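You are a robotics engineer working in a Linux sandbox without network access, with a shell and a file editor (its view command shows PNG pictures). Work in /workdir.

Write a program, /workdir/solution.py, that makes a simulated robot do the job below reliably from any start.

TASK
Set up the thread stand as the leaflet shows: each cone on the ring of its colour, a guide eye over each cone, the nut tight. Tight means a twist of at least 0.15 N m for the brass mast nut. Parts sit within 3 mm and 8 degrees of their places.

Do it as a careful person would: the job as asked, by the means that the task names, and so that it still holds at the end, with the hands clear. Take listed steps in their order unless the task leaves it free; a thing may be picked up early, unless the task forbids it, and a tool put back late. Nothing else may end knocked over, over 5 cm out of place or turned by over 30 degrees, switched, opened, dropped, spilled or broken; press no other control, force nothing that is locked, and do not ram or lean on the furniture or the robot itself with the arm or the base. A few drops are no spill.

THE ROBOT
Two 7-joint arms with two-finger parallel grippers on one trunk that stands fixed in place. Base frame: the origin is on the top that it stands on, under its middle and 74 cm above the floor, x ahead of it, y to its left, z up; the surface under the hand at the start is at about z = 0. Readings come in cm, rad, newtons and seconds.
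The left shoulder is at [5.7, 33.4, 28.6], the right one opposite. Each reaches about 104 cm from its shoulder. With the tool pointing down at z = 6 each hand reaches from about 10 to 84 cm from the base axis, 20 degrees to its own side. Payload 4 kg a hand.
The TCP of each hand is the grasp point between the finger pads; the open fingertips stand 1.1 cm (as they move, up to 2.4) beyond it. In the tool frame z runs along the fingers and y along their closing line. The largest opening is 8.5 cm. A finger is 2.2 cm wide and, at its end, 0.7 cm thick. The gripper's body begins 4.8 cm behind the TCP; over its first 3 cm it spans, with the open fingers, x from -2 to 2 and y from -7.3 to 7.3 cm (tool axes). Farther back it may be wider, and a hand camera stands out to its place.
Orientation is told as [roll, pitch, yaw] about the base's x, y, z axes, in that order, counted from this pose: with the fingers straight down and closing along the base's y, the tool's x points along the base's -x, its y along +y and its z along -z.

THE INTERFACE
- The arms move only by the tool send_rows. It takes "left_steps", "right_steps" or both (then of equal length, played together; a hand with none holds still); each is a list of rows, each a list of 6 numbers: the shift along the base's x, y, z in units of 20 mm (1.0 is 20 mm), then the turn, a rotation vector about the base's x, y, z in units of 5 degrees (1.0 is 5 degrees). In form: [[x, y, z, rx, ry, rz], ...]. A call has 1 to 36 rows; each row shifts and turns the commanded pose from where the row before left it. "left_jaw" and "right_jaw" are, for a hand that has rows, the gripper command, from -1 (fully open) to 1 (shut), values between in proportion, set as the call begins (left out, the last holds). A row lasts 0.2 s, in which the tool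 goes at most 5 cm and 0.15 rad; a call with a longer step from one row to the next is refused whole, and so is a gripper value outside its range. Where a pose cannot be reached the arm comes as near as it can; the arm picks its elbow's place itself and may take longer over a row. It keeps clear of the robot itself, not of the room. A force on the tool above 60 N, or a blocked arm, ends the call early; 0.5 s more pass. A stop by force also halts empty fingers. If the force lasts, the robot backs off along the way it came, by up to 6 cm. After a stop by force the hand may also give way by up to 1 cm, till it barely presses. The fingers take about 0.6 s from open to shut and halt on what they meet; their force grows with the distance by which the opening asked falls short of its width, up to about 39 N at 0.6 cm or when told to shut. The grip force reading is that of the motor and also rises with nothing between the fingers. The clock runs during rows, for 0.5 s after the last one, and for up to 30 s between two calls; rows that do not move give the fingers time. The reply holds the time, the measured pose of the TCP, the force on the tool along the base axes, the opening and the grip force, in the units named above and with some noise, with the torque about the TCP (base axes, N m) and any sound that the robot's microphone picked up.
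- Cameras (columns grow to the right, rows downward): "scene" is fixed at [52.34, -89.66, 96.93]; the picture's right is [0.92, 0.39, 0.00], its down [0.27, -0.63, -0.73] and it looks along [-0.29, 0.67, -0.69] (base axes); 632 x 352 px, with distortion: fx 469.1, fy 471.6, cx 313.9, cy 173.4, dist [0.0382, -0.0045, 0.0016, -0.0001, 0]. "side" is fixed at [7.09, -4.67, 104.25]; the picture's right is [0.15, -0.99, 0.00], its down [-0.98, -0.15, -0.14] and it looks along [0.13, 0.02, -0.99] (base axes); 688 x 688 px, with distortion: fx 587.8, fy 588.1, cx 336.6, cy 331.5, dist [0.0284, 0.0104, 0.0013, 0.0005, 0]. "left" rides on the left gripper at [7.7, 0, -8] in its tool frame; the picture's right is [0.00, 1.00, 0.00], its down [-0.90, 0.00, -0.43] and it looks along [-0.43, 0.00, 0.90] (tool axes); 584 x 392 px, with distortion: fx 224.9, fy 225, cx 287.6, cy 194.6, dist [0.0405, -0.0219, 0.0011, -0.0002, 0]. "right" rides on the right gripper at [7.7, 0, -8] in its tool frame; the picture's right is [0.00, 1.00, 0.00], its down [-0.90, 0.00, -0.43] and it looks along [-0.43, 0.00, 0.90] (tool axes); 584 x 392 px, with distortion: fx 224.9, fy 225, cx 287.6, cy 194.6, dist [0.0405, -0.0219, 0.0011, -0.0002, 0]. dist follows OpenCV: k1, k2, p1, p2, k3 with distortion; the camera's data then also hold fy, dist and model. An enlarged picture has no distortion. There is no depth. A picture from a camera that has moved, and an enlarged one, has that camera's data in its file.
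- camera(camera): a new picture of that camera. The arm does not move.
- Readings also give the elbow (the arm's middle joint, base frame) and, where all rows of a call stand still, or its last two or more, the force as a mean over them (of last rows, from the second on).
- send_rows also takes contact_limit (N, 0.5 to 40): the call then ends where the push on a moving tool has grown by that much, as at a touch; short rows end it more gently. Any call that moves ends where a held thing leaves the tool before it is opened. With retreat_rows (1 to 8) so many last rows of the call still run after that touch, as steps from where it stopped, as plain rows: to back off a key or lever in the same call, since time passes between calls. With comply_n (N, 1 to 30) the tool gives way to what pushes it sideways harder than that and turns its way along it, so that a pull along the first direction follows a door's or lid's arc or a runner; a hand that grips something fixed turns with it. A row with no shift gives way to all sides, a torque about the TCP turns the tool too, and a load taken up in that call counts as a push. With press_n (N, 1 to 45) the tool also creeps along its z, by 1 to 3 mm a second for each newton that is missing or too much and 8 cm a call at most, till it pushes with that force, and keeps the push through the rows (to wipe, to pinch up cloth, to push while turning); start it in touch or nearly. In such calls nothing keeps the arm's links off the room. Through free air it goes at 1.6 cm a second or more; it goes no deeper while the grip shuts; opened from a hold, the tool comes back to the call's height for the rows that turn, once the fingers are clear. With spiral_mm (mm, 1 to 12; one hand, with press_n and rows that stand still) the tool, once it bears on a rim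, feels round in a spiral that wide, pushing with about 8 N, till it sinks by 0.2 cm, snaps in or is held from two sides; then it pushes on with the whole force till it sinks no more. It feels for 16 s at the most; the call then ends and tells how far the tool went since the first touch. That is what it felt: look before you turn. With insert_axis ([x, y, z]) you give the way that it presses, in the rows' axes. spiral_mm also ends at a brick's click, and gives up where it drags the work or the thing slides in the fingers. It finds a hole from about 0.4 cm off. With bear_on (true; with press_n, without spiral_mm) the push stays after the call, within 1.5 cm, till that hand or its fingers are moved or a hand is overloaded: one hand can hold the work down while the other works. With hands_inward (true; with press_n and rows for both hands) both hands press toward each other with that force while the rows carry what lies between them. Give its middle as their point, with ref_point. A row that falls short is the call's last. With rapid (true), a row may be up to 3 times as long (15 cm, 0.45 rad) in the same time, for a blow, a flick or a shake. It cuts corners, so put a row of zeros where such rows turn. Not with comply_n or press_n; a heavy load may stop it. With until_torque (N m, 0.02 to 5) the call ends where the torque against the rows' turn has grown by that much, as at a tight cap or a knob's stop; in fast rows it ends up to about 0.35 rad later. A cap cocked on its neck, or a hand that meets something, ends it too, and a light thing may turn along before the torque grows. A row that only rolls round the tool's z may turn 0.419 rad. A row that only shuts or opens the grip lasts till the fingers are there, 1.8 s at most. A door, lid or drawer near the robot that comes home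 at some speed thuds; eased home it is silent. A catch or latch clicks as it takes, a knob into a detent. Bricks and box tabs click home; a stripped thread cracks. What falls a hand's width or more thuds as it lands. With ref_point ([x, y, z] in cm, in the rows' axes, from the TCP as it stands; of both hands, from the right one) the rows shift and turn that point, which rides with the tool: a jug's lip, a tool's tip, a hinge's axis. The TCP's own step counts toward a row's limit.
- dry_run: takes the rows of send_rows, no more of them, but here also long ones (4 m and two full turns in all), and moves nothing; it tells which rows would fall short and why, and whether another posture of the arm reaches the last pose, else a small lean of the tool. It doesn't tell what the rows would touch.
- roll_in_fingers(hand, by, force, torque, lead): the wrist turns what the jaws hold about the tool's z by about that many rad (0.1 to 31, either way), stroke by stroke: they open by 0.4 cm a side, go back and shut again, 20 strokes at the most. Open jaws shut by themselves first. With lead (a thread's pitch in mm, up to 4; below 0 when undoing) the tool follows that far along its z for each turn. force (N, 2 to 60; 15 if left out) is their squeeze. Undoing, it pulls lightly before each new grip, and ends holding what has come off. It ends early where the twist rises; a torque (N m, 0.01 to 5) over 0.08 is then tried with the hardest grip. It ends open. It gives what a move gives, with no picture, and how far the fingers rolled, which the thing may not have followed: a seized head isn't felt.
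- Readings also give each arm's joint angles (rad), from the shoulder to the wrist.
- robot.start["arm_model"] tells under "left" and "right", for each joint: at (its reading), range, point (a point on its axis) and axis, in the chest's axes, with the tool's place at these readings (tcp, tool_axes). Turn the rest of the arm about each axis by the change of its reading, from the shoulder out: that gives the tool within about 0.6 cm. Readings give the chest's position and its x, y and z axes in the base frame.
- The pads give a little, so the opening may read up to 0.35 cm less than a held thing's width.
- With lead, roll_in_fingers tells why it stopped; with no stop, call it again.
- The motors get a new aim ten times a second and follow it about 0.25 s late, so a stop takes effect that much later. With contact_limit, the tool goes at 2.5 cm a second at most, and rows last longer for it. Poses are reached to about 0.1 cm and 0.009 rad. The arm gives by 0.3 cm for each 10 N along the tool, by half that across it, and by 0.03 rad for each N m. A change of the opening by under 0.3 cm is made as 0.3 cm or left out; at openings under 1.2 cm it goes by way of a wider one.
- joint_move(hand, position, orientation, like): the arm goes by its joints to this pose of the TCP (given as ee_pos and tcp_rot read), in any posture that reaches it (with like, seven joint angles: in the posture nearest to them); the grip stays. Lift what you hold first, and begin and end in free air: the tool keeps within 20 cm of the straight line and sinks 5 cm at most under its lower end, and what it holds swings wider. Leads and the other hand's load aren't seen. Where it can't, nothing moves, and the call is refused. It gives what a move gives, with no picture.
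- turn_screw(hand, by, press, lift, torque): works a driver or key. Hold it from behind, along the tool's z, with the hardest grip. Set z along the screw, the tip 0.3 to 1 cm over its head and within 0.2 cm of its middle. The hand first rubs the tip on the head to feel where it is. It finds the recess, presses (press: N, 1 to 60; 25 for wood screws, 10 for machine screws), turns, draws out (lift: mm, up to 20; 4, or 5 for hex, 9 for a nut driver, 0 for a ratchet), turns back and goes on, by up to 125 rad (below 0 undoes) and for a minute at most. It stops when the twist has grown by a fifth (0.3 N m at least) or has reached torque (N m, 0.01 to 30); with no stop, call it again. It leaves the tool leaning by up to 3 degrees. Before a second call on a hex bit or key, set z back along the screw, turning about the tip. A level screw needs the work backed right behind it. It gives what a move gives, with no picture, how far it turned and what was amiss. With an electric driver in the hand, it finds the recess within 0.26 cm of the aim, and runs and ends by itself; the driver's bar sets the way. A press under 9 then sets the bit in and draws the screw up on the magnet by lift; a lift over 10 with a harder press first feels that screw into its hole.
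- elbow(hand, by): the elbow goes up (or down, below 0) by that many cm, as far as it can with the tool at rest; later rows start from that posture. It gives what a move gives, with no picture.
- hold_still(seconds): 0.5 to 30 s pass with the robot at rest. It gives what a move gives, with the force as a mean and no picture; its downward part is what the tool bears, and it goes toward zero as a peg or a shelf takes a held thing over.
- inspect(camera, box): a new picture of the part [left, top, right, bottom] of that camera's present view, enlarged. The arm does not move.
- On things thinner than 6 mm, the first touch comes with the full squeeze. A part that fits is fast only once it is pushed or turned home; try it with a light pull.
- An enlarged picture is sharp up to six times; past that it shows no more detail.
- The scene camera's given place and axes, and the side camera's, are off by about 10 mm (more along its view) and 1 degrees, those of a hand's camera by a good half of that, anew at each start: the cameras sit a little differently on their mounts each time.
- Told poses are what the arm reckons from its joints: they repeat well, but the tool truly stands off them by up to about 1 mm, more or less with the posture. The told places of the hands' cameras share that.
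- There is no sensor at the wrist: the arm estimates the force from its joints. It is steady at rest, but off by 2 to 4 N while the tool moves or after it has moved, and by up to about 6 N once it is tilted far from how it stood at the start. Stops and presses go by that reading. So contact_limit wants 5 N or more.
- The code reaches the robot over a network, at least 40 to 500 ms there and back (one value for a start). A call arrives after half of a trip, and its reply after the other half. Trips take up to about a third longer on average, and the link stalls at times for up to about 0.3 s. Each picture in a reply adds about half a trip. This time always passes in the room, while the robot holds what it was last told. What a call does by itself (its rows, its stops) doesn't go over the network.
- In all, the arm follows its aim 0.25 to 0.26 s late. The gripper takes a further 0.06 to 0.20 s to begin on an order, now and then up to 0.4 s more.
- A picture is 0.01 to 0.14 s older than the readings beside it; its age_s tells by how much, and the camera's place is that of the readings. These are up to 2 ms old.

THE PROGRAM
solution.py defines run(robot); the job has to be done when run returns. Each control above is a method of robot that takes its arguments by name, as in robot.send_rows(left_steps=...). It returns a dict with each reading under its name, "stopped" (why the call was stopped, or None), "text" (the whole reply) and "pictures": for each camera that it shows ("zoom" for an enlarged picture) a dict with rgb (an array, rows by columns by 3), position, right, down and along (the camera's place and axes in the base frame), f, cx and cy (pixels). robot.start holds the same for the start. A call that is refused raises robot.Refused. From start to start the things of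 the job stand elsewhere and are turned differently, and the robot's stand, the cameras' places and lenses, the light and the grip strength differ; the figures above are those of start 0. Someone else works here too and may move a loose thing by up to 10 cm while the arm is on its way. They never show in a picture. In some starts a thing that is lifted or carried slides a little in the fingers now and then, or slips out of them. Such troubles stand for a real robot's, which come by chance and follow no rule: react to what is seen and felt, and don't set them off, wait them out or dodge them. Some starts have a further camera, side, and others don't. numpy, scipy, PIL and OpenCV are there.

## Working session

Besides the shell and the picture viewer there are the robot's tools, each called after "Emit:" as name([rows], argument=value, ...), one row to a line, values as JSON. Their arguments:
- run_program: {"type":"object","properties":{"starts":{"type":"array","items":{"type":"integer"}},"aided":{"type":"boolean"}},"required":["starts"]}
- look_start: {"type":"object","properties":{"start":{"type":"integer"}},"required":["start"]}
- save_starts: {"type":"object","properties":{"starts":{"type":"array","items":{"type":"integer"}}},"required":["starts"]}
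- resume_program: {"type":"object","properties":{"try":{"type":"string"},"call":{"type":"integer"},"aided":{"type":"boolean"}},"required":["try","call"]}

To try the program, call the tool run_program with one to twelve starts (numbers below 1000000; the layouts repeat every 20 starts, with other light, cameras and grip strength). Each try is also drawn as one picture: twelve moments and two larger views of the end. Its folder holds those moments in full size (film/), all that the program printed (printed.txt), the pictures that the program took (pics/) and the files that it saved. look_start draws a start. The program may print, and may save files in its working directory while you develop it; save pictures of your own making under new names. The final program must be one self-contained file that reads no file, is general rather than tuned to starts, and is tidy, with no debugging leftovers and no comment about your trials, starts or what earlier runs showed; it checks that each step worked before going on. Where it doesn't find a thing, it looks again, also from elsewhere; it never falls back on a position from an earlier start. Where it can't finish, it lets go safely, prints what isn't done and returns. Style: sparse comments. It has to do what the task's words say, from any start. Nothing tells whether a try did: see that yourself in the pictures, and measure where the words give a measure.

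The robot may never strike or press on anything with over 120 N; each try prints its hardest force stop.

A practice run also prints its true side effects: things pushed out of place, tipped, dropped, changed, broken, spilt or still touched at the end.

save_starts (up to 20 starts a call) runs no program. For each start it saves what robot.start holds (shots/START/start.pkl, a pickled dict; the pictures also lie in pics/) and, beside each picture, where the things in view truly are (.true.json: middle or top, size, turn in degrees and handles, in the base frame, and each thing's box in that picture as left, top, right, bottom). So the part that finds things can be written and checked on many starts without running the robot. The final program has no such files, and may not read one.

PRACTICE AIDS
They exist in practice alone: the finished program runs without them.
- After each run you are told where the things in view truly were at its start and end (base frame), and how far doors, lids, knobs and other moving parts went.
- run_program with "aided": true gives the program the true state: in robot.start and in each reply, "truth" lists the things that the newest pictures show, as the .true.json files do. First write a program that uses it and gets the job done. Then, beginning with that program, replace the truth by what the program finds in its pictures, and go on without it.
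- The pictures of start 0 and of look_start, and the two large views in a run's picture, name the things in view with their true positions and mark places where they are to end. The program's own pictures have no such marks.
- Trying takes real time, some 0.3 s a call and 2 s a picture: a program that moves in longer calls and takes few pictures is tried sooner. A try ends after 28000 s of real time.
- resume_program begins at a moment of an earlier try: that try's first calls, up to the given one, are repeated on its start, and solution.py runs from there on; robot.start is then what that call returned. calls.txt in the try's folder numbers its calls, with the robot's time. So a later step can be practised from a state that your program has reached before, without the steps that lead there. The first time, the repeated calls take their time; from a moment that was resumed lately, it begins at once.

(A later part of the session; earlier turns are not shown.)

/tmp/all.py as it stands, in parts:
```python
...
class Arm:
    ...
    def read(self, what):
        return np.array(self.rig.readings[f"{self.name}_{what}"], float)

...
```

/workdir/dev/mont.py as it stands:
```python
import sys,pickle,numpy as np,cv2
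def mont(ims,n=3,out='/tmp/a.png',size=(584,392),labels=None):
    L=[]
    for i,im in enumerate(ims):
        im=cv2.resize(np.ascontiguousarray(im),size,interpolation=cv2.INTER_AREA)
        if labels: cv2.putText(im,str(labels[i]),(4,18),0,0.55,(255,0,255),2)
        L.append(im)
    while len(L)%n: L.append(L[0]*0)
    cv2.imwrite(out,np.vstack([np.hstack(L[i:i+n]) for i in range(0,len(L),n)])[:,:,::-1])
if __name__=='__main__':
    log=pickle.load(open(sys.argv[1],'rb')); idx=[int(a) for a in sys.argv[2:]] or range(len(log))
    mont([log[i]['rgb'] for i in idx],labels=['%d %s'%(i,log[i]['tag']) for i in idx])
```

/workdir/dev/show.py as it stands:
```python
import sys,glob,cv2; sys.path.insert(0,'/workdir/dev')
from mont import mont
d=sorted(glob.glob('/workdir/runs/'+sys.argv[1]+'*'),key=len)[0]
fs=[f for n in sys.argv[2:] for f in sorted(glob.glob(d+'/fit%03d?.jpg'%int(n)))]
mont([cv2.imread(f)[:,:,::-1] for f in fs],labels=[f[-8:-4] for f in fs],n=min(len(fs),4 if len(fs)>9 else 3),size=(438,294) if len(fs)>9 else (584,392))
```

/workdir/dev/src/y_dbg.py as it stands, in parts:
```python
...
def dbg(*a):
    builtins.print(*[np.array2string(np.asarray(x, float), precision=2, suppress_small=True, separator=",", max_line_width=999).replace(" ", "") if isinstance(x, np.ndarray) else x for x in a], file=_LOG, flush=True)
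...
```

```bash
cd /workdir; python3 - <<'E'
import glob,re
for f in sorted(glob.glob('runs/01[3467]*/dbg.txt')):
    L=open(f).read().splitlines()
    for i,l in enumerate(L):
        if l.startswith('DROP'):
            kind=l.split()[1]
            pk=next(x for x in L[i::-1] if x.startswith('pick'))
            nxt=next((x for x in L[i-6:i+40] if x.startswith('TRUTH new') and kind in x),'')
            n=sum(1 for x in L[max(j for j in range(i) if L[j].startswith('  gripped')):i] if 'move' in x)
            print(f[5:17],kind,re.sub(r'cost.*','',pk)[5+len(kind):],'moves',n,'at',l.split()[2],'->',re.sub(r'TRUTH new place [a-z ]*','',nxt)[:34])
E
python3 dev/show.py 017_start226 118 121 116
```

```text
014_start14/ cone  [32.93,-28.23,0.] left [8.,112.5]  moves 2 at [32.85,-28.29,20.46] -> 
014_start4/d washer  [13.46,11.54,0.] right [0.,322.5]  moves 1 at [13.5,11.43,5.75] -> 
014_start6/d cone  [38.03,8.27,0.] left [0.,82.5]  moves 1 at [38.03,8.31,11.68] -> 
014_start7/d washer  [25.69,13.64,0.] right [0.,255.]  moves 1 at [25.76,13.67,5.73] -> [32.8,-10.2,4.8] tilt 9 yaw 12.0 c
014_start9/d washer  [62.2,27.46,0.] left [0.,255.]  moves 3 at [22.67,8.5,16.41] -> [24.7,9.8,0.4] tilt 0 yaw -110.0 c
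016_start202 washer  [21.32,23.55,0.] right [0.,262.5]  moves 3 at [26.06,11.28,15.78] -> [24.1,17.,0.4] tilt 0 yaw 2.0 c124
016_start202 cone  [46.84,-3.75,0.] left [0.,120.]  moves 1 at [46.79,-3.86,11.61] -> [47.3,-3.4,5.] tilt 0 yaw -120.0 c
016_start204 washer  [13.51,11.38,0.] right [0.,240.]  moves 1 at [13.48,11.29,5.08] -> 
016_start205 washer  [36.14,29.03,0.] left [0.,210.]  moves 3 at [35.42,15.73,15.76] -> [36.5,21.4,0.4] tilt 0 yaw -116.0 
016_start205 washer  [29.62,42.23,0.] left [-8.,157.5]  moves 3 at [30.23,40.54,15.91] -> 
016_start205 cone  [49.64,16.37,0.] left [0.,202.5]  moves 2 at [49.56,16.41,21.76] -> [49.9,15.9,5.1] tilt 3 yaw -12.0 c
016_start211 washer  [14.51,23.02,0.] right [-8.,172.5]  moves 1 at [14.36,23.05,5.86] -> 
016_start214 cone  [40.82,-2.51,0.] left [0.,142.5]  moves 2 at [40.79,-2.42,12.19] -> [41.8,-2.3,5.] tilt 0 yaw -104.0 c
016_start214 guide  [11.74,-45.1,0.] right [-30.,151.17]  moves 3 at [35.44,-38.72,16.85] -> [31.4,-42.2,0.8] tilt 0 yaw 133.0 
016_start218 cone  [46.75,-7.41,0.] left [0.,135.]  moves 3 at [43.58,-4.84,25.59] -> [11.6,-19.8,5.] tilt 0 yaw 127.0 c
016_start219 washer  [1.34,-16.53,0.] left [0.,37.5]  moves 3 at [1.3,-16.42,31.83] -> 
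016_start219 guide  [26.25,-43.75,0.] right [-15.,138.61]  moves 5 at [26.27,-43.71,11.24] -> 
016_start219 guide  [25.92,-43.62,0.] right [-22.,209.38]  moves 1 at [26.25,-43.41,6.87] -> 
017_start223 washer  [28.17,25.53,0.] right [0.,337.5]  moves 5 at [28.19,25.46,15.78] -> [36.8,37.1,0.4] tilt 0 yaw 17.0 c1
017_start229 washer  [34.12,13.18,0.] right [0.,322.5]  moves 2 at [34.13,13.14,7.96] -> [34.,13.1,0.9] tilt 0 yaw 58.0 c81
017_start236 washer  [6.2,21.07,0.] right [-15.,45.]  moves 1 at [6.3,21.15,4.51] -> [23.6,14.8,5.] tilt 19 yaw -15.0 c
017_start236 holder  [19.29,-17.43,0.] left [0.,112.5]  moves 3 at [19.16,-17.44,17.04] -> [1.7,-15.9,1.8] tilt 97 yaw 90.0 c
```

View /tmp/a.png

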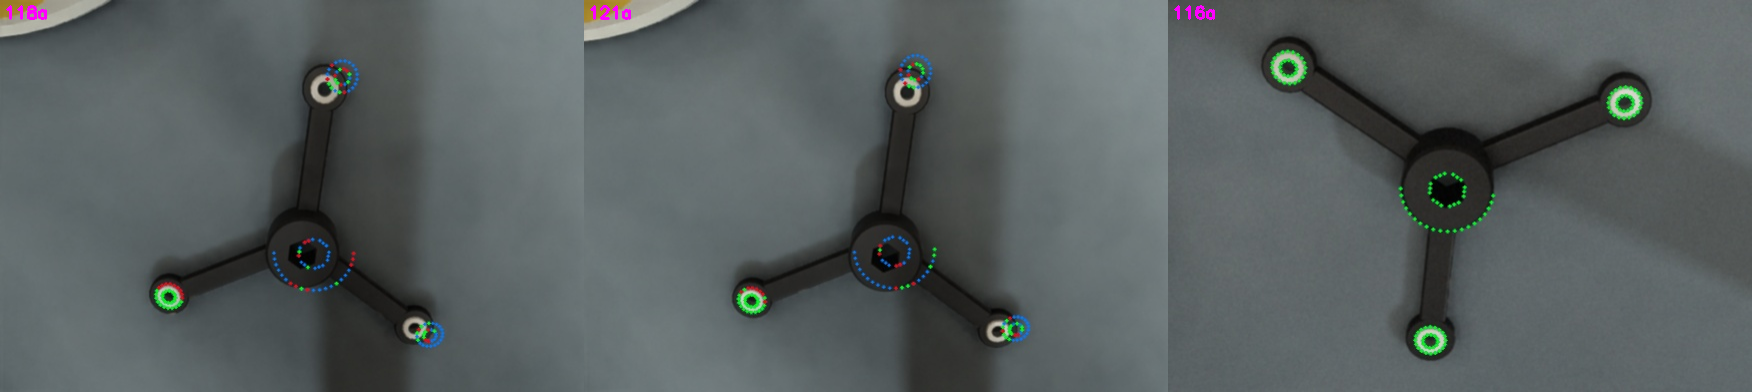

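```bash
cd /workdir; ls; ls dev dev/src; wc -l dev/src/*; cat dev/src/a_head.py dev/src/c_parts.py
```

```text
dev
pics
runs
shots
solution.py
start0
dev:
build.py
collect.py
data.py
dims.py
ed.py
exlib.py
grips.py
holds.py
layouts.py
log.sh
m1.py
m2.py
m3.py
m4.py
mont.py
show.py
src
src_v1
src_v2
t_find.py
t_fit.py
t_reach.py
vis0.py
z_exp_washer.py

dev/src:
a_head.py
b_view.py
c_parts.py
d_find.py
d_fit.py
e_room.py
f_arm.py
g_scene.py
h_job.py
i_job.py
y_dbg.py
   63 dev/src/a_head.py
   54 dev/src/b_view.py
  102 dev/src/c_parts.py
  229 dev/src/d_find.py
  128 dev/src/d_fit.py
   60 dev/src/e_room.py
  244 dev/src/f_arm.py
  181 dev/src/g_scene.py
  284 dev/src/h_job.py
  285 dev/src/i_job.py
   86 dev/src/y_dbg.py
 1716 total
"""Set up the thread stand: washers, holders, cones, mast, guide and nut, in the leaflet's order.

Lengths are in cm, angles in rad. A hand's pose is (x, y, z, yaw, lean), lean being a turn about the closing line.
"""
from collections import Counter
from dataclasses import dataclass
from itertools import product

import cv2
import numpy as np
from scipy.optimize import least_squares
from scipy.spatial.transform import Rotation

HANDS = {"left": 1, "right": -1}
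UP = np.array([0.0, 0.0, 1.0])
FINGERS_DOWN = np.diag([-1.0, 1.0, -1.0])
HAND_CAMERA = np.array([7.7, 0.0, -8.0])
THIRD = 2 * np.pi / 3
SIXTH = np.pi / 3

RING_COLOURS = ("blue", "red", "yellow")
DISC_TOP, DISC_RADIUS = 1.4, 9.4
RING_RADII = (2.2, 3.485)
PIN_CIRCLE, PIN_TOP = 5.4, 5.4
SOCKET_TOP, SOCKET_FLOOR, SOCKET_FLATS = 4.0, 1.4, 1.226
MAST_LENGTH, MAST_SHOULDER, MAST_FLATS, MAST_FOOT_IN_BLOCK = 18.65, 16.0, 1.2, 0.8
LEAFLET_WIDTH, LEAFLET_RUN, LEAFLET_HEIGHT, LEAFLET_DEPTH = 42.0, 14.2, 26.5, 19.3


class Trouble(Exception):
    """A step did not work."""


def heading(angle):
    return np.stack([np.cos(angle), np.sin(angle), np.zeros_like(angle, dtype=float)], -1)


def wrap(angle, period=2 * np.pi):
    return (angle + period / 2) % period - period / 2


def apart(a, b):
    return float(np.hypot(a[0] - b[0], a[1] - b[1]))


def turn_matrix(vector):
    return Rotation.from_rotvec(vector).as_matrix()


def turn_between(start, end):
    return Rotation.from_matrix(end @ start.T).as_rotvec()


def tool_axes(pose):
    pose = np.asarray(pose, float)
    return Rotation.from_euler("yz", pose[..., [4, 3]]).as_matrix() @ FINGERS_DOWN


def finger_reach(opening):
    """How far the fingertips stand beyond the TCP."""
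    return np.sqrt(5.68**2 - (opening / 2 - 0.55) ** 2) - 3.22


# The parts
#
# An outline has a row for each edge point: place, tangent, outward normal, facing and shade. Facing 1 shows only
# from the side that it faces, -1 only from behind. Shade 1 is lighter inside, -1 darker. 0 is either.


def circle(centre, radius, count=16):
    return np.asarray(centre, float) + radius * heading(np.arange(count) * 2 * np.pi / count)


def rim(radius, z, facing=0, shade=0, centre=(0, 0, 0), count=40):
    normals = circle([0, 0, 0], 1, count)
    return np.c_[centre + radius * normals + z * UP, np.cross(UP, normals), normals, [[facing, shade]] * count]


def ridge(start, end, normal, facing=0, shade=0, count=6):
    along = np.subtract(end, start) / np.linalg.norm(np.subtract(end, start))
    return np.c_[np.linspace(start, end, count + 2)[1:-1], [[*along, *normal, facing, shade]] * count]


def polygon(sides, flats, z, facing=0, shade=0, count=6):
    corners = circle(z * UP, flats / 2 / np.cos(np.pi / sides), sides)
    return np.vstack([ridge(corners[k - 1], corners[k], heading((2 * k - 1) * np.pi / sides), facing, shade, count)
                      for k in range(sides)])


PINS = circle([0, 0, 0], PIN_CIRCLE, 3)
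OUTLINES = {
    "washer": [rim(2.695, 0.71, -1, -1, count=60), rim(2.7, 0.1, 1, -1, count=60), rim(0.473, 0.81, count=20)],
    "holder": [rim(0.441, 3.4, 0, -1), rim(1.355, 3.4), rim(1.856, 0.02, 1)],
    "cone": [rim(1.038, 10, 0, -1), rim(1.258, 10, -1, 1), rim(1.318, 8.9, 1), rim(2.1, 8.69, 1), rim(2.828, 0.88, 1)],
    "guide": [rim(1.3, 1.515, -1, -1), polygon(6, 0.95, 1.6, count=3),
              *(rim(0.46, 0.53, 0, 1, pin, 20) for pin in PINS), *(rim(0.227, 0.59, 0, -1, pin, 12) for pin in PINS)],
    "nut": [rim(0.322, 1.45, 0, -1, count=30), rim(1.2, 1.45, count=50)],
    "block": [polygon(4, 6.45, 0.75, -1, count=12), polygon(4, 6.45, 0.05, 1, count=12), rim(1.9, 3.55, 1, count=30)],
    "mast": [polygon(6, MAST_FLATS, MAST_SHOULDER), rim(0.2, MAST_LENGTH, count=16)],
    "base": [*(rim(radius, DISC_TOP, 0, shade, pin, 48) for pin in PINS for radius, shade in zip(RING_RADII, (1, -1))),
             rim(9.405, 1.1, -1, 1, count=90), polygon(6, SOCKET_FLATS, SOCKET_TOP, 0, -1, 4)],
    "held mast": [rim(0.2, MAST_LENGTH, 1, 1, count=24), rim(0.2, MAST_LENGTH, -1, count=24), polygon(6, MAST_FLATS, 0.2, 1, count=10),
                  *(ridge([-0.346, 0.6 * side, 0.3], [-0.346, 0.6 * side, 12], [-0.5, 0.866 * side, 0], count=20)
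                    for side in (-1, 1))],
}
OUTLINES = {name: np.vstack(rows) for name, rows in OUTLINES.items()}


@dataclass
class Kind:
    """`posts` are the (radius, top) that fill it, `period` its turn symmetry (0 if round); it is gripped with the
    fingertips at height `tips`, where it is `width` wide, by asking for an opening `squeeze` less than that."""
    posts: list
    period: float = 0.0
    tips: float = 0.0
    width: float = 0.0
    squeeze: float = 1.0

    @property
    def height(self):
        return self.posts[-1][1]

    @property
    def radius(self):
        return self.posts[0][0]

    @property
    def narrowest(self):
        """A smaller opening means empty fingers; that of soft felt tells nothing."""
        return self.width - 0.8 if self.height > 1 else 0.0


KINDS = {
    "washer": Kind([(2.7, 0.8)], 0, 0.18, 5.4, 0.55),
    "holder": Kind([(1.85, 1.7), (1.6, 3.4)], 0, 1.2, 3.55),
    "cone": Kind([(2.85, 4.5), (2.5, 9), (1.3, 10)], 0, 6.0, 4.8),
    "mast": Kind([(0.75, MAST_LENGTH)], SIXTH, 13.6, MAST_FLATS),
    "guide": Kind([(6.2, 0.6), (1.3, 1.6)], THIRD, 0.7, 2.6),
    "nut": Kind([(1.3, 1.45)], 0, 0.35, 2.6),
    "block": Kind([(4.6, 0.8), (1.9, 3.6)], np.pi / 2),
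    "base": Kind([(DISC_RADIUS, DISC_TOP), (1.45, SOCKET_TOP)], THIRD),
}


@dataclass(eq=False)
class Thing:
    """A thing standing upright with the middle of its foot at `place`."""
    kind: str
    place: np.ndarray
    yaw: float = 0.0
    colour: str = ""
    score: float = 0.0

    @property
    def axes(self):
        return turn_matrix(self.yaw * UP)

    def posts(self):
        x, y, z = self.place
        posts = [(x, y, radius, z if z > PIN_TOP else 0, z + top) for radius, top in KINDS[self.kind].posts]
        if self.kind == "base":
            posts += [(*pin[:2], 0.4, 0, PIN_TOP) for pin in self.place + PINS @ self.axes.T]
        return posts
```

```bash
cd /workdir; cat dev/src/g_scene.py
```

```text
# Knowing where things are

SAFE_HEIGHT = 13.5
AHEAD = np.array([24.0, 0, 0])
YAWS = np.arange(48) * 2 * np.pi / 48
NEAREST_FIRST = np.array(sorted(wrap(YAWS[::4]), key=abs))
TILES = [[x, y, x + 219, y + 147] for x, y in product((0, 182, 365), (0, 105))]
LOOKOUTS = [[(31, 18, 42, 0, 0), (25, 19, 36, 0, 0.28)],
            [(36, 52, 42, 0.8, 0), (44, 6, 42, 0, 0.2), (8, 14, 36, -1.5, 0.2), (16, 62, 42, 1.5, 0.1), (52, 34, 42, 0, 0.3)]]
CALIBRATION_VIEWS = [(0.7, (1, 9, 33)), (2.1, (-13, -9, 36)), (3.5, (-12, 9, 32)), (4.9, (1, -9, 34))]
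LEAST_MATCH = {"base": 0.55, "block": 0.55, "cone": 0.5, "mast": 0.6}


class Scene:
    """What is known of the table, and the ways to look at it."""

    def __init__(self, robot):
        self.rig = Rig(robot)
        self.arms = [Arm(self.rig, name) for name in HANDS]
        self.base, self.base_in_doubt = Thing("base", AHEAD), True
        self.things, self.riders, self.leaflets = [self.base], [], []
        self.arm, self.resting = None, set()

    def obstacles(self, arm=None, without=(), above=0.0):
        posts = [post for thing in self.things if thing not in without for post in thing.posts() if post[4] > above]
        balls = [ball for other in self.arms if arm and other is not arm for ball in other.balls()]
        return Obstacles(ROBOT_POSTS + posts, balls, self.leaflets)

    def cover(self, arm, thing):
        """What may hide the thing from the arm's camera."""
        around = self.obstacles(without=[thing], above=thing.place[2] + 0.1)
        balls = hand_balls(arm.opening)
        return Obstacles(around.posts, np.c_[arm.place + balls[:, :3] @ arm.axes.T, balls[:, 3]], [])

    def go_to_any(self, arm, poses, margin=2.0):
        """Take the first of the poses that is clear and in reach."""
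        poses, obstacles = np.array(poses, float), self.obstacles(arm)
        fit = arm.can_take(poses) & (obstacles.clearance(poses, 8.5) > margin)
        return any(arm.travel(pose, obstacles, floor=SAFE_HEIGHT + 2.5) for pose in poses[fit][:5])

    def rest(self, arm):
        """Park the arm high up, away from the work and from the wall."""
        if arm in self.resting:
            return
        twist = np.clip(arm.to_polar(arm.pose)[3], 1.0, 4.5)
        polar = np.array(list(product((30, 22), arm.side * np.radians([-25, -10, 10, 35, 55, 80, 110]), (42, 54), (twist, 1.5, 3, 4.5), [0])))
        poses = arm.from_polar(polar)
        away = np.linalg.norm(poses[:, :3] - self.base.place, axis=1)
        costs = np.abs(polar[:, 3] - twist) + 2 * np.abs(polar[:, 1] - arm.side) + 0.2 * polar[:, 2] - 0.05 * polar[:, 0]
        costs -= 0.5 * np.minimum(away, 55) + 2 * np.minimum(self.obstacles(arm).clearance(poses, 8.5), 8)
        if not self.go_to_any(arm, poses[np.argsort(costs)], 3.0):
            raise Trouble(f"the {arm.name} arm has no way out")
        self.resting.add(arm)

    def use(self, arm):
        self.rest(next(other for other in self.arms if other is not arm))
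        self.resting.discard(arm)
        self.arm = arm
        if not (arm.calibrated or self.base_in_doubt) and apart(arm.shoulder, self.base.place) < 68:
            self.calibrate(arm)

    def calibrate(self, arm):
        """Fit the camera's true place on the hand to pictures of the base from four sides."""
        views, edges = [], []
        bearing = np.arctan2(*(self.base.place - arm.shoulder)[1::-1])
        for twist, offset in sorted(CALIBRATION_VIEWS, reverse=bool(arm.to_polar(arm.pose)[3] > 2.8)):
            yaws = bearing + arm.side * (twist + np.array([0, 0.3, -0.3]))
            poses = [arm.camera_pose(self.base.place + turn_matrix(yaw * UP) @ (offset * np.array([1, mirror, 1])) + rise * UP, yaw)
                     for rise in (0, 7) for mirror in (1, -1) for yaw in yaws]
            if self.go_to_any(arm, poses):
                span = 2.0 if views else 5.0
                view = arm.look_at(circle(self.base.place + DISC_TOP * UP, DISC_RADIUS), span)
                cover = self.cover(arm, self.base)
                frame = fit_outline([view], OUTLINES["base"], Frame(self.base.place, self.base.axes),
                                    [span, span, 0, 0, 0, span / 20], [1, 1, 1.5, 0.02, 0.02, 0.1], cover)
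                if frame.match > LEAST_MATCH["base"]:
                    views.append(view)
                    edges.append(find_edges(view, visible_rows(view, OUTLINES["base"], frame, cover), frame, 3))
                    self.move_base(frame.place, frame.yaw)
        if len(views) < 2:
            self.base_in_doubt = True
            raise Trouble("the base was not seen well enough to set the camera by")
        frame, arm.mount, spread = fit_mount(views, edges, Frame(self.base.place, self.base.axes))
        dbg("  mount", arm.name, arm.mount[:3], arm.mount[3:] * 1000, len(views), "spread %.2f" % spread, TRUE(self.base, frame))
        if spread > 0.6:
            raise Trouble("the pictures of the base do not agree")
        self.move_base(frame.place, frame.yaw)
        arm.calibrated = True

    def fit(self, arm, thing, span, rise=0.0):
        """Where the thing stands, within `span` cm of where it is thought to, or None."""
        frame, outline = Frame(thing.place, thing.axes), OUTLINES[thing.kind]
        period = KINDS[thing.kind].period
        view = arm.look_at(frame.points(outline[:, :3]), span + 0.5)
        turn = min(period / 2, 0.25 * span if thing.kind == "base" else period)
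        rise = rise if arm.calibrated else 1.5
        frame = fit_outline([view], outline, frame, [span, span, 0.3 * (rise > 0.25), 0, 0, turn],
                            [1, 1, rise, 0, 0, 0.1 * (period > 0)], self.cover(arm, thing))
        dbg("  fit", thing.kind, thing.colour, frame.place, "yaw %.3f match %.2f" % (frame.yaw, frame.match), TRUE(thing, frame))
        if thing.kind == "cone" and cone_colour(view, frame.place + KINDS["cone"].height * UP)[0] != thing.colour:
            return None
        return frame if frame.match > LEAST_MATCH.get(thing.kind, 0.62) else None

    def measure(self, arm, thing, span):
        frame = self.fit(arm, thing, span)
        if frame and thing is self.base:
            self.move_base(frame.place, frame.yaw)
        elif frame:
            thing.place, thing.yaw = np.r_[frame.place[:2], thing.place[2]], frame.yaw
        return frame is not None

    def is_new(self, found, camera):
        room = Obstacles(ROBOT_POSTS, [], self.leaflets)
        if room.gap(np.linspace(found.place + KINDS[found.kind].height * UP, camera, 30)).min() < -1.2:
            return False
        return all(apart(found.place, thing.place) > 0.8 * max(KINDS[thing.kind].radius, KINDS[found.kind].radius) + 1
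                   for thing in self.things)

    def scan(self, arm, kinds):
        """Add the things of these kinds that the arm's camera shows from where it is."""
        views = [arm.picture(box) for box in TILES]
        found = [thing for view in views for kind in kinds for thing in FINDERS[kind](view)]
        refuted = []
        for thing in sorted(found, key=lambda thing: (-KINDS[thing.kind].height, -thing.score)):
            doubts = sum(other.kind == thing.kind and apart(other.place, thing.place) < 1 for other in refuted)
            if not doubts and self.is_new(thing, views[0].place):
                (self.things if self.measure(arm, thing, 0.8) else refuted).append(thing)

    def look_round(self, place):
        """Bring a camera over the surroundings of a place; gives its arm, or None."""
        for arm in sorted(self.arms, key=lambda arm: apart(arm.shoulder, place) + 25 * (arm in self.resting)):
            self.use(arm)
            poses = [arm.camera_pose(place * [1, 1, 0] + height * UP - back * heading(yaw), yaw, lean)
                     for height, back, lean in ((36, 7, 0), (44, 8, 0), (36, 16, -0.2), (36, -3, 0.3)) for yaw in arm.pose[3] + NEAREST_FIRST]
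            if self.go_to_any(arm, poses, 3.0):
                return arm

    def lookouts(self, near):
        """Bring the cameras to one lookout after another; yields the arm that is there."""
        for lookouts, arm in product(LOOKOUTS, sorted(self.arms, key=lambda arm: apart(arm.shoulder, near))):
            for x, y, z, yaw, lean in lookouts:
                self.use(arm)
                poses = [(x - back, arm.side * y, z, arm.side * (yaw + turn), lean) for back in (0, 6) for turn in (0, 0.6, 1.2)]
                dbg("lookout", arm.name, x, y)
                if self.go_to_any(arm, poses, 4.0):
                    yield arm

    def move_base(self, place, yaw):
        """Note a new pose of the base, for it and for what is fitted on it."""
        old_place, turn = self.base.place, wrap(yaw - self.base.yaw, THIRD)
        for thing in (self.base, *self.riders):
            thing.place = place * [1, 1, 0] + turn_matrix(turn * UP) @ (thing.place - old_place)
            thing.yaw += turn

    def spot_base(self, arm):
        """Whether the arm's camera shows the base, where it was or anywhere else."""
        known = Thing("base", self.base.place, self.base.yaw)
        for guess in (*sorted(find_bases(arm.picture()), key=lambda base: -base.score), known):
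            self.move_base(guess.place, guess.yaw)
            if self.measure(arm, self.base, 1.5):
                return True
        return False

    def find_base(self):
        doubted, self.base_in_doubt = self.base.place, True
        arm = self.look_round(doubted)
        if not (arm and self.spot_base(arm) or any(self.spot_base(arm) for arm in self.lookouts(doubted))):
            raise Trouble("the base was not found")
        self.base_in_doubt = False

    def all_of(self, kind):
        return [thing for thing in self.things if thing.kind == kind]

    def find_leaflets(self, near):
        views = [View(self.rig.call("camera", camera=name)["pictures"][name]) for name in self.rig.robot.start["pictures"]]
        leaflet, score = find_leaflet(views, near)
        dbg("leaflet", np.array(leaflet), "%.2f" % score, TRUE_LEAFLET(leaflet))
        if score > 0.8:
            self.leaflets = [leaflet] + [other for other in self.leaflets if apart(other, leaflet) > LEAFLET_WIDTH / 2]
```

```bash
cd /workdir; cat dev/src/h_job.py
```

```text
# Handling parts

LEANS = np.radians([0, 8, 15, 22, 29, 36, 44, -8, -15, -22, -30])
SPARE_OPENING = 1.6
TOUCH = 7.0

# Search spans and freedoms for a held part that sits as it was taken, or that has slid.
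AS_TAKEN = {"": ([0.3, 0.2, 0, 0, 0, 0], [0.3, 0.3, 0.15, 0.01, 0.03, 0]),
            "washer": ([0.3, 0.2, 0, 0, 0, 0, 0.08], [0.3, 0.3, 0.008, 0.004, 0.004, 0, 0.1]),
            "guide": ([0.3, 0.2, 0, 0, 0, 0.2], [0.3, 0.3, 0.15, 0.01, 0.03, 0.05]),
            "mast": ([0.1, 0.1, 0, 0, 0.012, 0], [0.04, 0.1, 0.02, 0.01, 0.02, 0])}
SLID = ([0.5, 0, 0.6, 0, 0.25, 0], [0, 0, 0.15, 0, 0.03, 0])


def grip_poses(kind, place, yaws, lean):
    """Poses in which the fingertips hold an upright part; a leaning hand takes it nearer to their lower corner."""
    part = KINDS[kind]
    offset = (0.8 if part.height < 1 else 0.6) * np.clip(lean / 0.25, -1, 1)
    poses = np.zeros((len(yaws), 5))
    poses[:, 3], poses[:, 4] = yaws, lean
    tips = place + (part.tips + (1.1 - abs(offset)) * abs(np.sin(lean))) * UP
    poses[:, :3] = tips - tool_axes(poses) @ [-offset, 0, finger_reach(part.width)]
    return poses


def raised(poses, by):
    return poses + by * np.eye(5)[2]


def lift_from(kind, place):
    """How far the hand goes up from a grip at this place for the fingers to clear the part, and the part all else."""
    return max(SAFE_HEIGHT - place[2], KINDS[kind].height - KINDS[kind].tips + 2.5, 5.0)


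def load_balls(kind, below):
    """Balls about the TCP that fill a part whose foot hangs `below` under it."""
    ring = circle([0, 0, 0.5 - below], KINDS[kind].radius, 10)
    core = np.linspace([0, 0, 1.2 - below], [0, 0, 0], 6)
    return np.vstack([np.c_[ring, np.full(10, 0.5)], np.c_[core, np.full(6, 1.2)]])


def best_apart(costs, most):
    """Indices of the lowest finite costs, no two of them close together round the circle."""
    picks = []
    for k in np.argsort(costs):
        if np.isfinite(costs[k]) and len(picks) < most and all(abs(wrap(k - other, len(costs))) > 3 for other in picks):
            picks.append(k)
    return picks


class Handler(Scene):
    """Picks up, carries and puts down upright parts."""

    def __init__(self, robot):
        super().__init__(robot)
        self.held = self.hold = self.lean = None
        self.way_out = 0.0
        self.vacated, self.last_seen = [], []
        self.setbacks = Counter()

    def stance_costs(self, arm, thing, lean, without=()):
        """For each of YAWS past the thing's own, the cost of holding it where it stands."""
        poses = grip_poses(thing.kind, thing.place, thing.yaw + YAWS, lean)
        lift = lift_from(thing.kind, thing.place)
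        column = np.concatenate([raised(poses, rise) for rise in (0, 1.5, 3.5, lift / 2, lift)])
        obstacles = self.obstacles(without=[thing, *without], above=thing.place[2] + 0.1)
        gap = obstacles.clearance(column, KINDS[thing.kind].width + SPARE_OPENING).reshape(5, -1).min(0)
        reach = arm.reach_margin(column).reshape(5, -1).min(0)
        parked = Obstacles([], [ball for other in self.resting - {arm} for ball in other.balls()], [])
        twist = arm.to_polar(poses)[:, 3]
        costs = 4 * np.maximum(1.5 - gap, 0) + 0.3 * np.maximum(4 - gap, 0) + np.maximum(3 - reach, 0)
        costs += 3 * ((twist - 2.85) / 2.7) ** 4 + 4 * self.setbacks[(arm, lean, *thing.place // 2)]
        costs += 0.6 * np.maximum(3 - parked.clearance(raised(poses, lift + 4), 8.5), 0)
        return np.where((gap > 0.1) & (reach > 0) & arm.can_take(poses), costs, np.inf)

    def note_setback(self, arm, lean, place):
        self.setbacks[(arm, lean, *place // 2)] += 1

    def transfers(self, thing, seat, leans=LEANS):
        """Ways (cost, arm, lean, yaw) to pick the thing up so that it can be put at the seat, the best first."""
        period = KINDS[thing.kind].period or YAWS[1]
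        pairs = np.where(np.abs(wrap(YAWS[:, None] - YAWS, period)) < 0.01, 0, np.inf)
        if thing.kind == "mast":
            pairs[np.abs(wrap(YAWS, SIXTH)) > 0.01] = np.inf
        ways = []
        for arm, lean in product(self.arms, leans):
            picks = self.stance_costs(arm, thing, lean)
            if np.isfinite(picks).any():
                twists = [arm.to_polar(grip_poses(end.kind, end.place, end.yaw + YAWS, lean))[:, 3] for end in (thing, seat)]
                costs = pairs + self.stance_costs(arm, seat, lean, [thing]) + 0.3 * np.abs(twists[0][:, None] - twists[1])
                costs = costs.min(1) + picks + max(9 * lean, -14 * lean) + 1.5 * (arm in self.resting)
                costs += 0.2 * np.abs(twists[0] - arm.to_polar(arm.pose)[3])
                ways += [(costs[k], arm, lean, thing.yaw + YAWS[k]) for k in best_apart(costs, 3)]
        return sorted(ways, key=lambda way: way[0])

    def free_spots(self, thing):
        """Places with room for the thing, where parts have stood or round the base; near and roomy ones first."""
        spots = np.vstack([*self.vacated, *(circle(self.base.place, radius, 24) for radius in (15, 19, 23))])
        gaps = self.obstacles(without=[thing]).gap(spots + 0.3 * UP) - KINDS[thing.kind].radius
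        costs = 0.1 * np.linalg.norm(spots[:, :2] - thing.place[:2], axis=1) - np.minimum(gaps, 4)
        costs[:len(self.vacated)] -= 2
        return [Thing(thing.kind, spots[k], thing.yaw, thing.colour) for k in np.argsort(costs) if gaps[k] > 1.0]

    def relays(self, thing, seat, leans):
        """Ways (cost, transfers, spot) to move the thing to a spot from which it can go to the seat, the best first."""
        relays = []
        for spot in self.free_spots(thing)[:30]:
            second = self.transfers(spot, seat, leans)
            first = second and self.transfers(thing, spot)
            if first:
                relays.append((first[0][0] + second[0][0] + 3, first, spot))
        return sorted(relays, key=lambda relay: relay[0])

    def look_down_on(self, arm, thing, load=(), yaws=YAWS, lean=0.0):
        """Bring the camera straight over a thing."""
        camera = thing.place * [1, 1, 0] + max(thing.place[2] + KINDS[thing.kind].height + 16.5, SAFE_HEIGHT + 11) * UP
        poses = np.array([arm.camera_pose(camera, yaw, lean) for yaw in yaws])
        obstacles = self.obstacles(arm, [self.held])
        turning = np.abs(arm.to_polar(poses)[:, 3] - arm.to_polar(arm.pose)[3])
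        costs = np.where(arm.can_take(poses) & (obstacles.clearance(poses, arm.opening, load) > 1.5), turning, np.inf)
        return any(arm.travel(poses[k], obstacles, load, floor=poses[k, 2]) for k in best_apart(costs, 3))

    def forget(self, thing):
        self.things = [other for other in self.things if other is not thing and (thing.kind, other.kind) != ("mast", "block")]
        self.last_seen.append(thing.place)

    def lose(self, thing, how="is not where it was"):
        self.forget(thing)
        raise Trouble(f"the {thing.kind} {how}")

    def hover_over(self, thing, ways):
        """Bring a hand over the thing in the first of the ways that its arm can go; gives that way."""
        lift = lift_from(thing.kind, thing.place)
        for cost, arm, lean, yaw in ways[:8]:
            self.use(arm)
            grip = grip_poses(thing.kind, thing.place, [yaw], lean)[0]
            dbg("pick", thing.kind, thing.place, arm.name, np.degrees([lean, yaw]), "cost %.1f" % cost)
            if arm.travel(raised(grip, lift), self.obstacles(arm), floor=SAFE_HEIGHT + 2.5,
                          then=raised(grip, np.linspace(lift, 0, 4)[:, None]), opening=KINDS[thing.kind].width + SPARE_OPENING):
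                self.way_out = grip[2] + lift
                return arm, lean, yaw
            self.note_setback(arm, lean, thing.place)
        raise Trouble(f"no arm gets to the {thing.kind}")

    def pick(self, thing, ways):
        """Take the thing and lift it; gives the arm that holds it."""
        kind, planned = KINDS[thing.kind], thing.place
        arm, lean, yaw = self.hover_over(thing, ways)
        lift = lift_from(thing.kind, thing.place)
        if thing.kind == "mast" and not self.fit(arm, thing, 0.3):
            self.lose(thing)
        for rise, span in ((min(lift, kind.height - kind.tips + 1.5), 1.5), (0, 0.5)):
            if thing.kind != "mast" and not self.measure(arm, thing, span):
                self.lose(thing)
            if apart(thing.place, planned) > 1.0:
                raise Trouble(f"the {thing.kind} has been moved")
            grip = grip_poses(thing.kind, thing.place, [yaw], lean)[0]
            if rise:
                arm.slide(raised(grip, lift))
            if not arm.slide(raised(grip, rise), contact_limit=TOUCH):
                self.note_setback(arm, lean, thing.place)
                raise Trouble(f"the hand met something on its way to the {thing.kind}")
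        arm.set_jaws(kind.width - kind.squeeze)
        if arm.emptied:
            arm.set_jaws(kind.width - kind.squeeze)
        dbg("  gripped", arm.opening, arm.read("grasp_force"))
        if not kind.narrowest < arm.opening < kind.width + 0.5:
            arm.set_jaws(kind.width + SPARE_OPENING)
            self.note_setback(arm, lean, thing.place)
            raise Trouble(f"the fingers got no hold of the {thing.kind}")
        self.held, self.lean = thing, lean
        self.hold = Frame((thing.place - arm.place) @ arm.axes,
                          arm.axes.T @ turn_matrix((thing.yaw if kind.period == THIRD else yaw) * UP))
        if thing.kind == "washer":
            self.hold.axes[:, 1] *= 1 - kind.squeeze / kind.width
        self.vacated += [thing.place] * int(thing.place[2] == 0)
        arm.shift_to(grip[2] + 3.5, 0.9)
        self.check_hold(arm, look=thing.kind == "washer")
        arm.shift_to(grip[2] + lift)
        self.confirm_hold(arm)
        return arm

    def cover(self, arm, thing):
        if self.held:
            self.held.place = self.held_frame(arm).place
        return super().cover(arm, thing)

    def held_frame(self, arm):
        return Frame(arm.place + arm.axes @ self.hold.place, arm.axes @ self.hold.axes)

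    def check_hold(self, arm, look=False):
        self.held.place = self.held_frame(arm).place
        doubtful, arm.emptied = look or arm.emptied, False
        if arm.opening < KINDS[self.held.kind].narrowest or doubtful and not self.measure_hold(arm):
            thing, self.held = self.held, None
            DROP(self, arm, thing)
            self.note_setback(arm, self.lean, thing.place * [1, 1, 0])
            self.lose(thing, "slipped out of the fingers")

    def confirm_hold(self, arm):
        self.check_hold(arm)
        if not self.measure_hold(arm):
            raise Trouble(f"the {self.held.kind} does not sit right in the fingers")

    def measure_hold(self, arm):
        """See how the part sits in the fingers now; a poor picture leaves what a clear one has shown."""
        thing, guess = self.held, self.held_frame(arm)
        kind, outline = KINDS[thing.kind], OUTLINES["held mast" if thing.kind == "mast" else thing.kind]
        if thing.kind == "mast":
            views = [arm.look_at(guess.points(np.array([[0, 0, z]])), margin) for z, margin in ((1.0, 2.5), (MAST_LENGTH - 1, 2.0))]
        else:
            views = [arm.look_at(guess.points(outline[:, :3]), 0.8)]
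        best, (span, freedom) = Frame(guess.place, guess.axes), AS_TAKEN.get(thing.kind, AS_TAKEN[""])
        for more_span, more_freedom in ((0, 0), np.pad(SLID, ((0, 0), (0, len(span) - 6)))):
            frame = fit_outline(views, outline, guess, np.add(span, more_span), np.add(freedom, more_freedom),
                                self.cover(arm, thing), kind.tips + 0.4)
            dbg("  hold", thing.kind, (frame.place - guess.place) @ guess.axes, turn_between(guess.axes / np.linalg.norm(guess.axes, axis=0), frame.axes / np.linalg.norm(frame.axes, axis=0)) @ guess.axes * 1000, "sq %.2f" % (np.linalg.norm(frame.axes[:, 1]) * kind.width), "match %.2f" % frame.match, TRUE(thing, frame))
            between_fingers = (guess.place - frame.place) @ guess.axes[:, 2] < kind.height - kind.tips - 0.1
            if between_fingers and frame.match > best.match + 0.08:
                best = frame
            if best.match > 0.88:
                break
        if best.match > max(LEAST_MATCH.get(thing.kind, 0.62), self.hold.match - 0.25):
            self.hold = Frame((best.place - arm.place) @ arm.axes, arm.axes.T @ best.axes, best.match)
        # The bright mast hardly shows against a pale ground; the opening tells that it is there.
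        return thing.kind == "mast" or self.hold.match > 0 and best.match > 0.5

    def pose_for(self, arm, seat, yaw=None):
        """The hand's pose that stands the held part upright at the seat, turned as near to `yaw` as it may be."""
        pose = np.r_[0, 0, 0, arm.pose[3] if yaw is None else yaw, 0]
        pose[4] = np.arctan2(self.hold.axes[0, 2], -self.hold.axes[2, 2])
        period = KINDS[seat.kind].period
        if period:
            pose[3] += wrap(seat.yaw - Frame(pose[:3], tool_axes(pose) @ self.hold.axes).yaw, period)
        pose[:3] = seat.place - tool_axes(pose) @ self.hold.place
        return pose

    def carry(self, arm, seat):
        """Bring the held part over the seat."""
        thing, lift = self.held, lift_from(seat.kind, seat.place)
        costs = self.stance_costs(arm, seat, self.lean, [thing])
        poses = np.array([self.pose_for(arm, seat, seat.yaw + yaw) for yaw in YAWS])
        costs = costs[np.round((poses[:, 3] - seat.yaw) / YAWS[1]).astype(int) % len(YAWS)]
        costs += 0.3 * np.abs(arm.to_polar(poses)[:, 3] - arm.to_polar(arm.pose)[3]) + np.abs(poses[:, 3] - seat.yaw - YAWS)
        below = poses[0, 2] - seat.place[2]
        for k in best_apart(costs, 4):
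            arrived = arm.travel(raised(poses[k], lift), self.obstacles(arm, [thing]), load_balls(seat.kind, below),
                                 floor=SAFE_HEIGHT + below, then=raised(poses[k], np.linspace(lift, 0, 4)[:, None]))
            self.check_hold(arm)
            if arrived:
                self.way_out = poses[k, 2] + lift
                return True
        self.note_setback(arm, self.lean, seat.place)
        return False

    def let_go(self, arm):
        """Open the fingers where the part stands and go straight up."""
        thing, self.held = self.held, None
        arm.set_jaws(KINDS[thing.kind].width + 1.2)
        self.back_out()

    def back_out(self):
        if self.way_out > self.arm.pose[2]:
            self.arm.shift_to(self.way_out)
        self.way_out = 0.0

    def put_aside(self, arm, spots):
        """Stand the held part on the table at the first of the spots that the arm gets to."""
        thing = self.held
        spot = next((spot for spot in spots[:30] if self.carry(arm, spot)), None)
        if not spot:
            raise Trouble(f"there is no place to put the {thing.kind} down")
        seen = self.measure_hold(arm)
        pose = self.pose_for(arm, spot)
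        arm.slide(np.r_[pose[:2], arm.pose[2], pose[3:]])
        if arm.slide(raised(pose, 1.5), contact_limit=TOUCH):
            arm.slide(raised(pose, -0.05), 0.3, contact_limit=TOUCH)
        self.check_hold(arm)
        self.let_go(arm)
        thing.place, thing.yaw = spot.place, spot.yaw
        if not seen:
            self.forget(thing)
```

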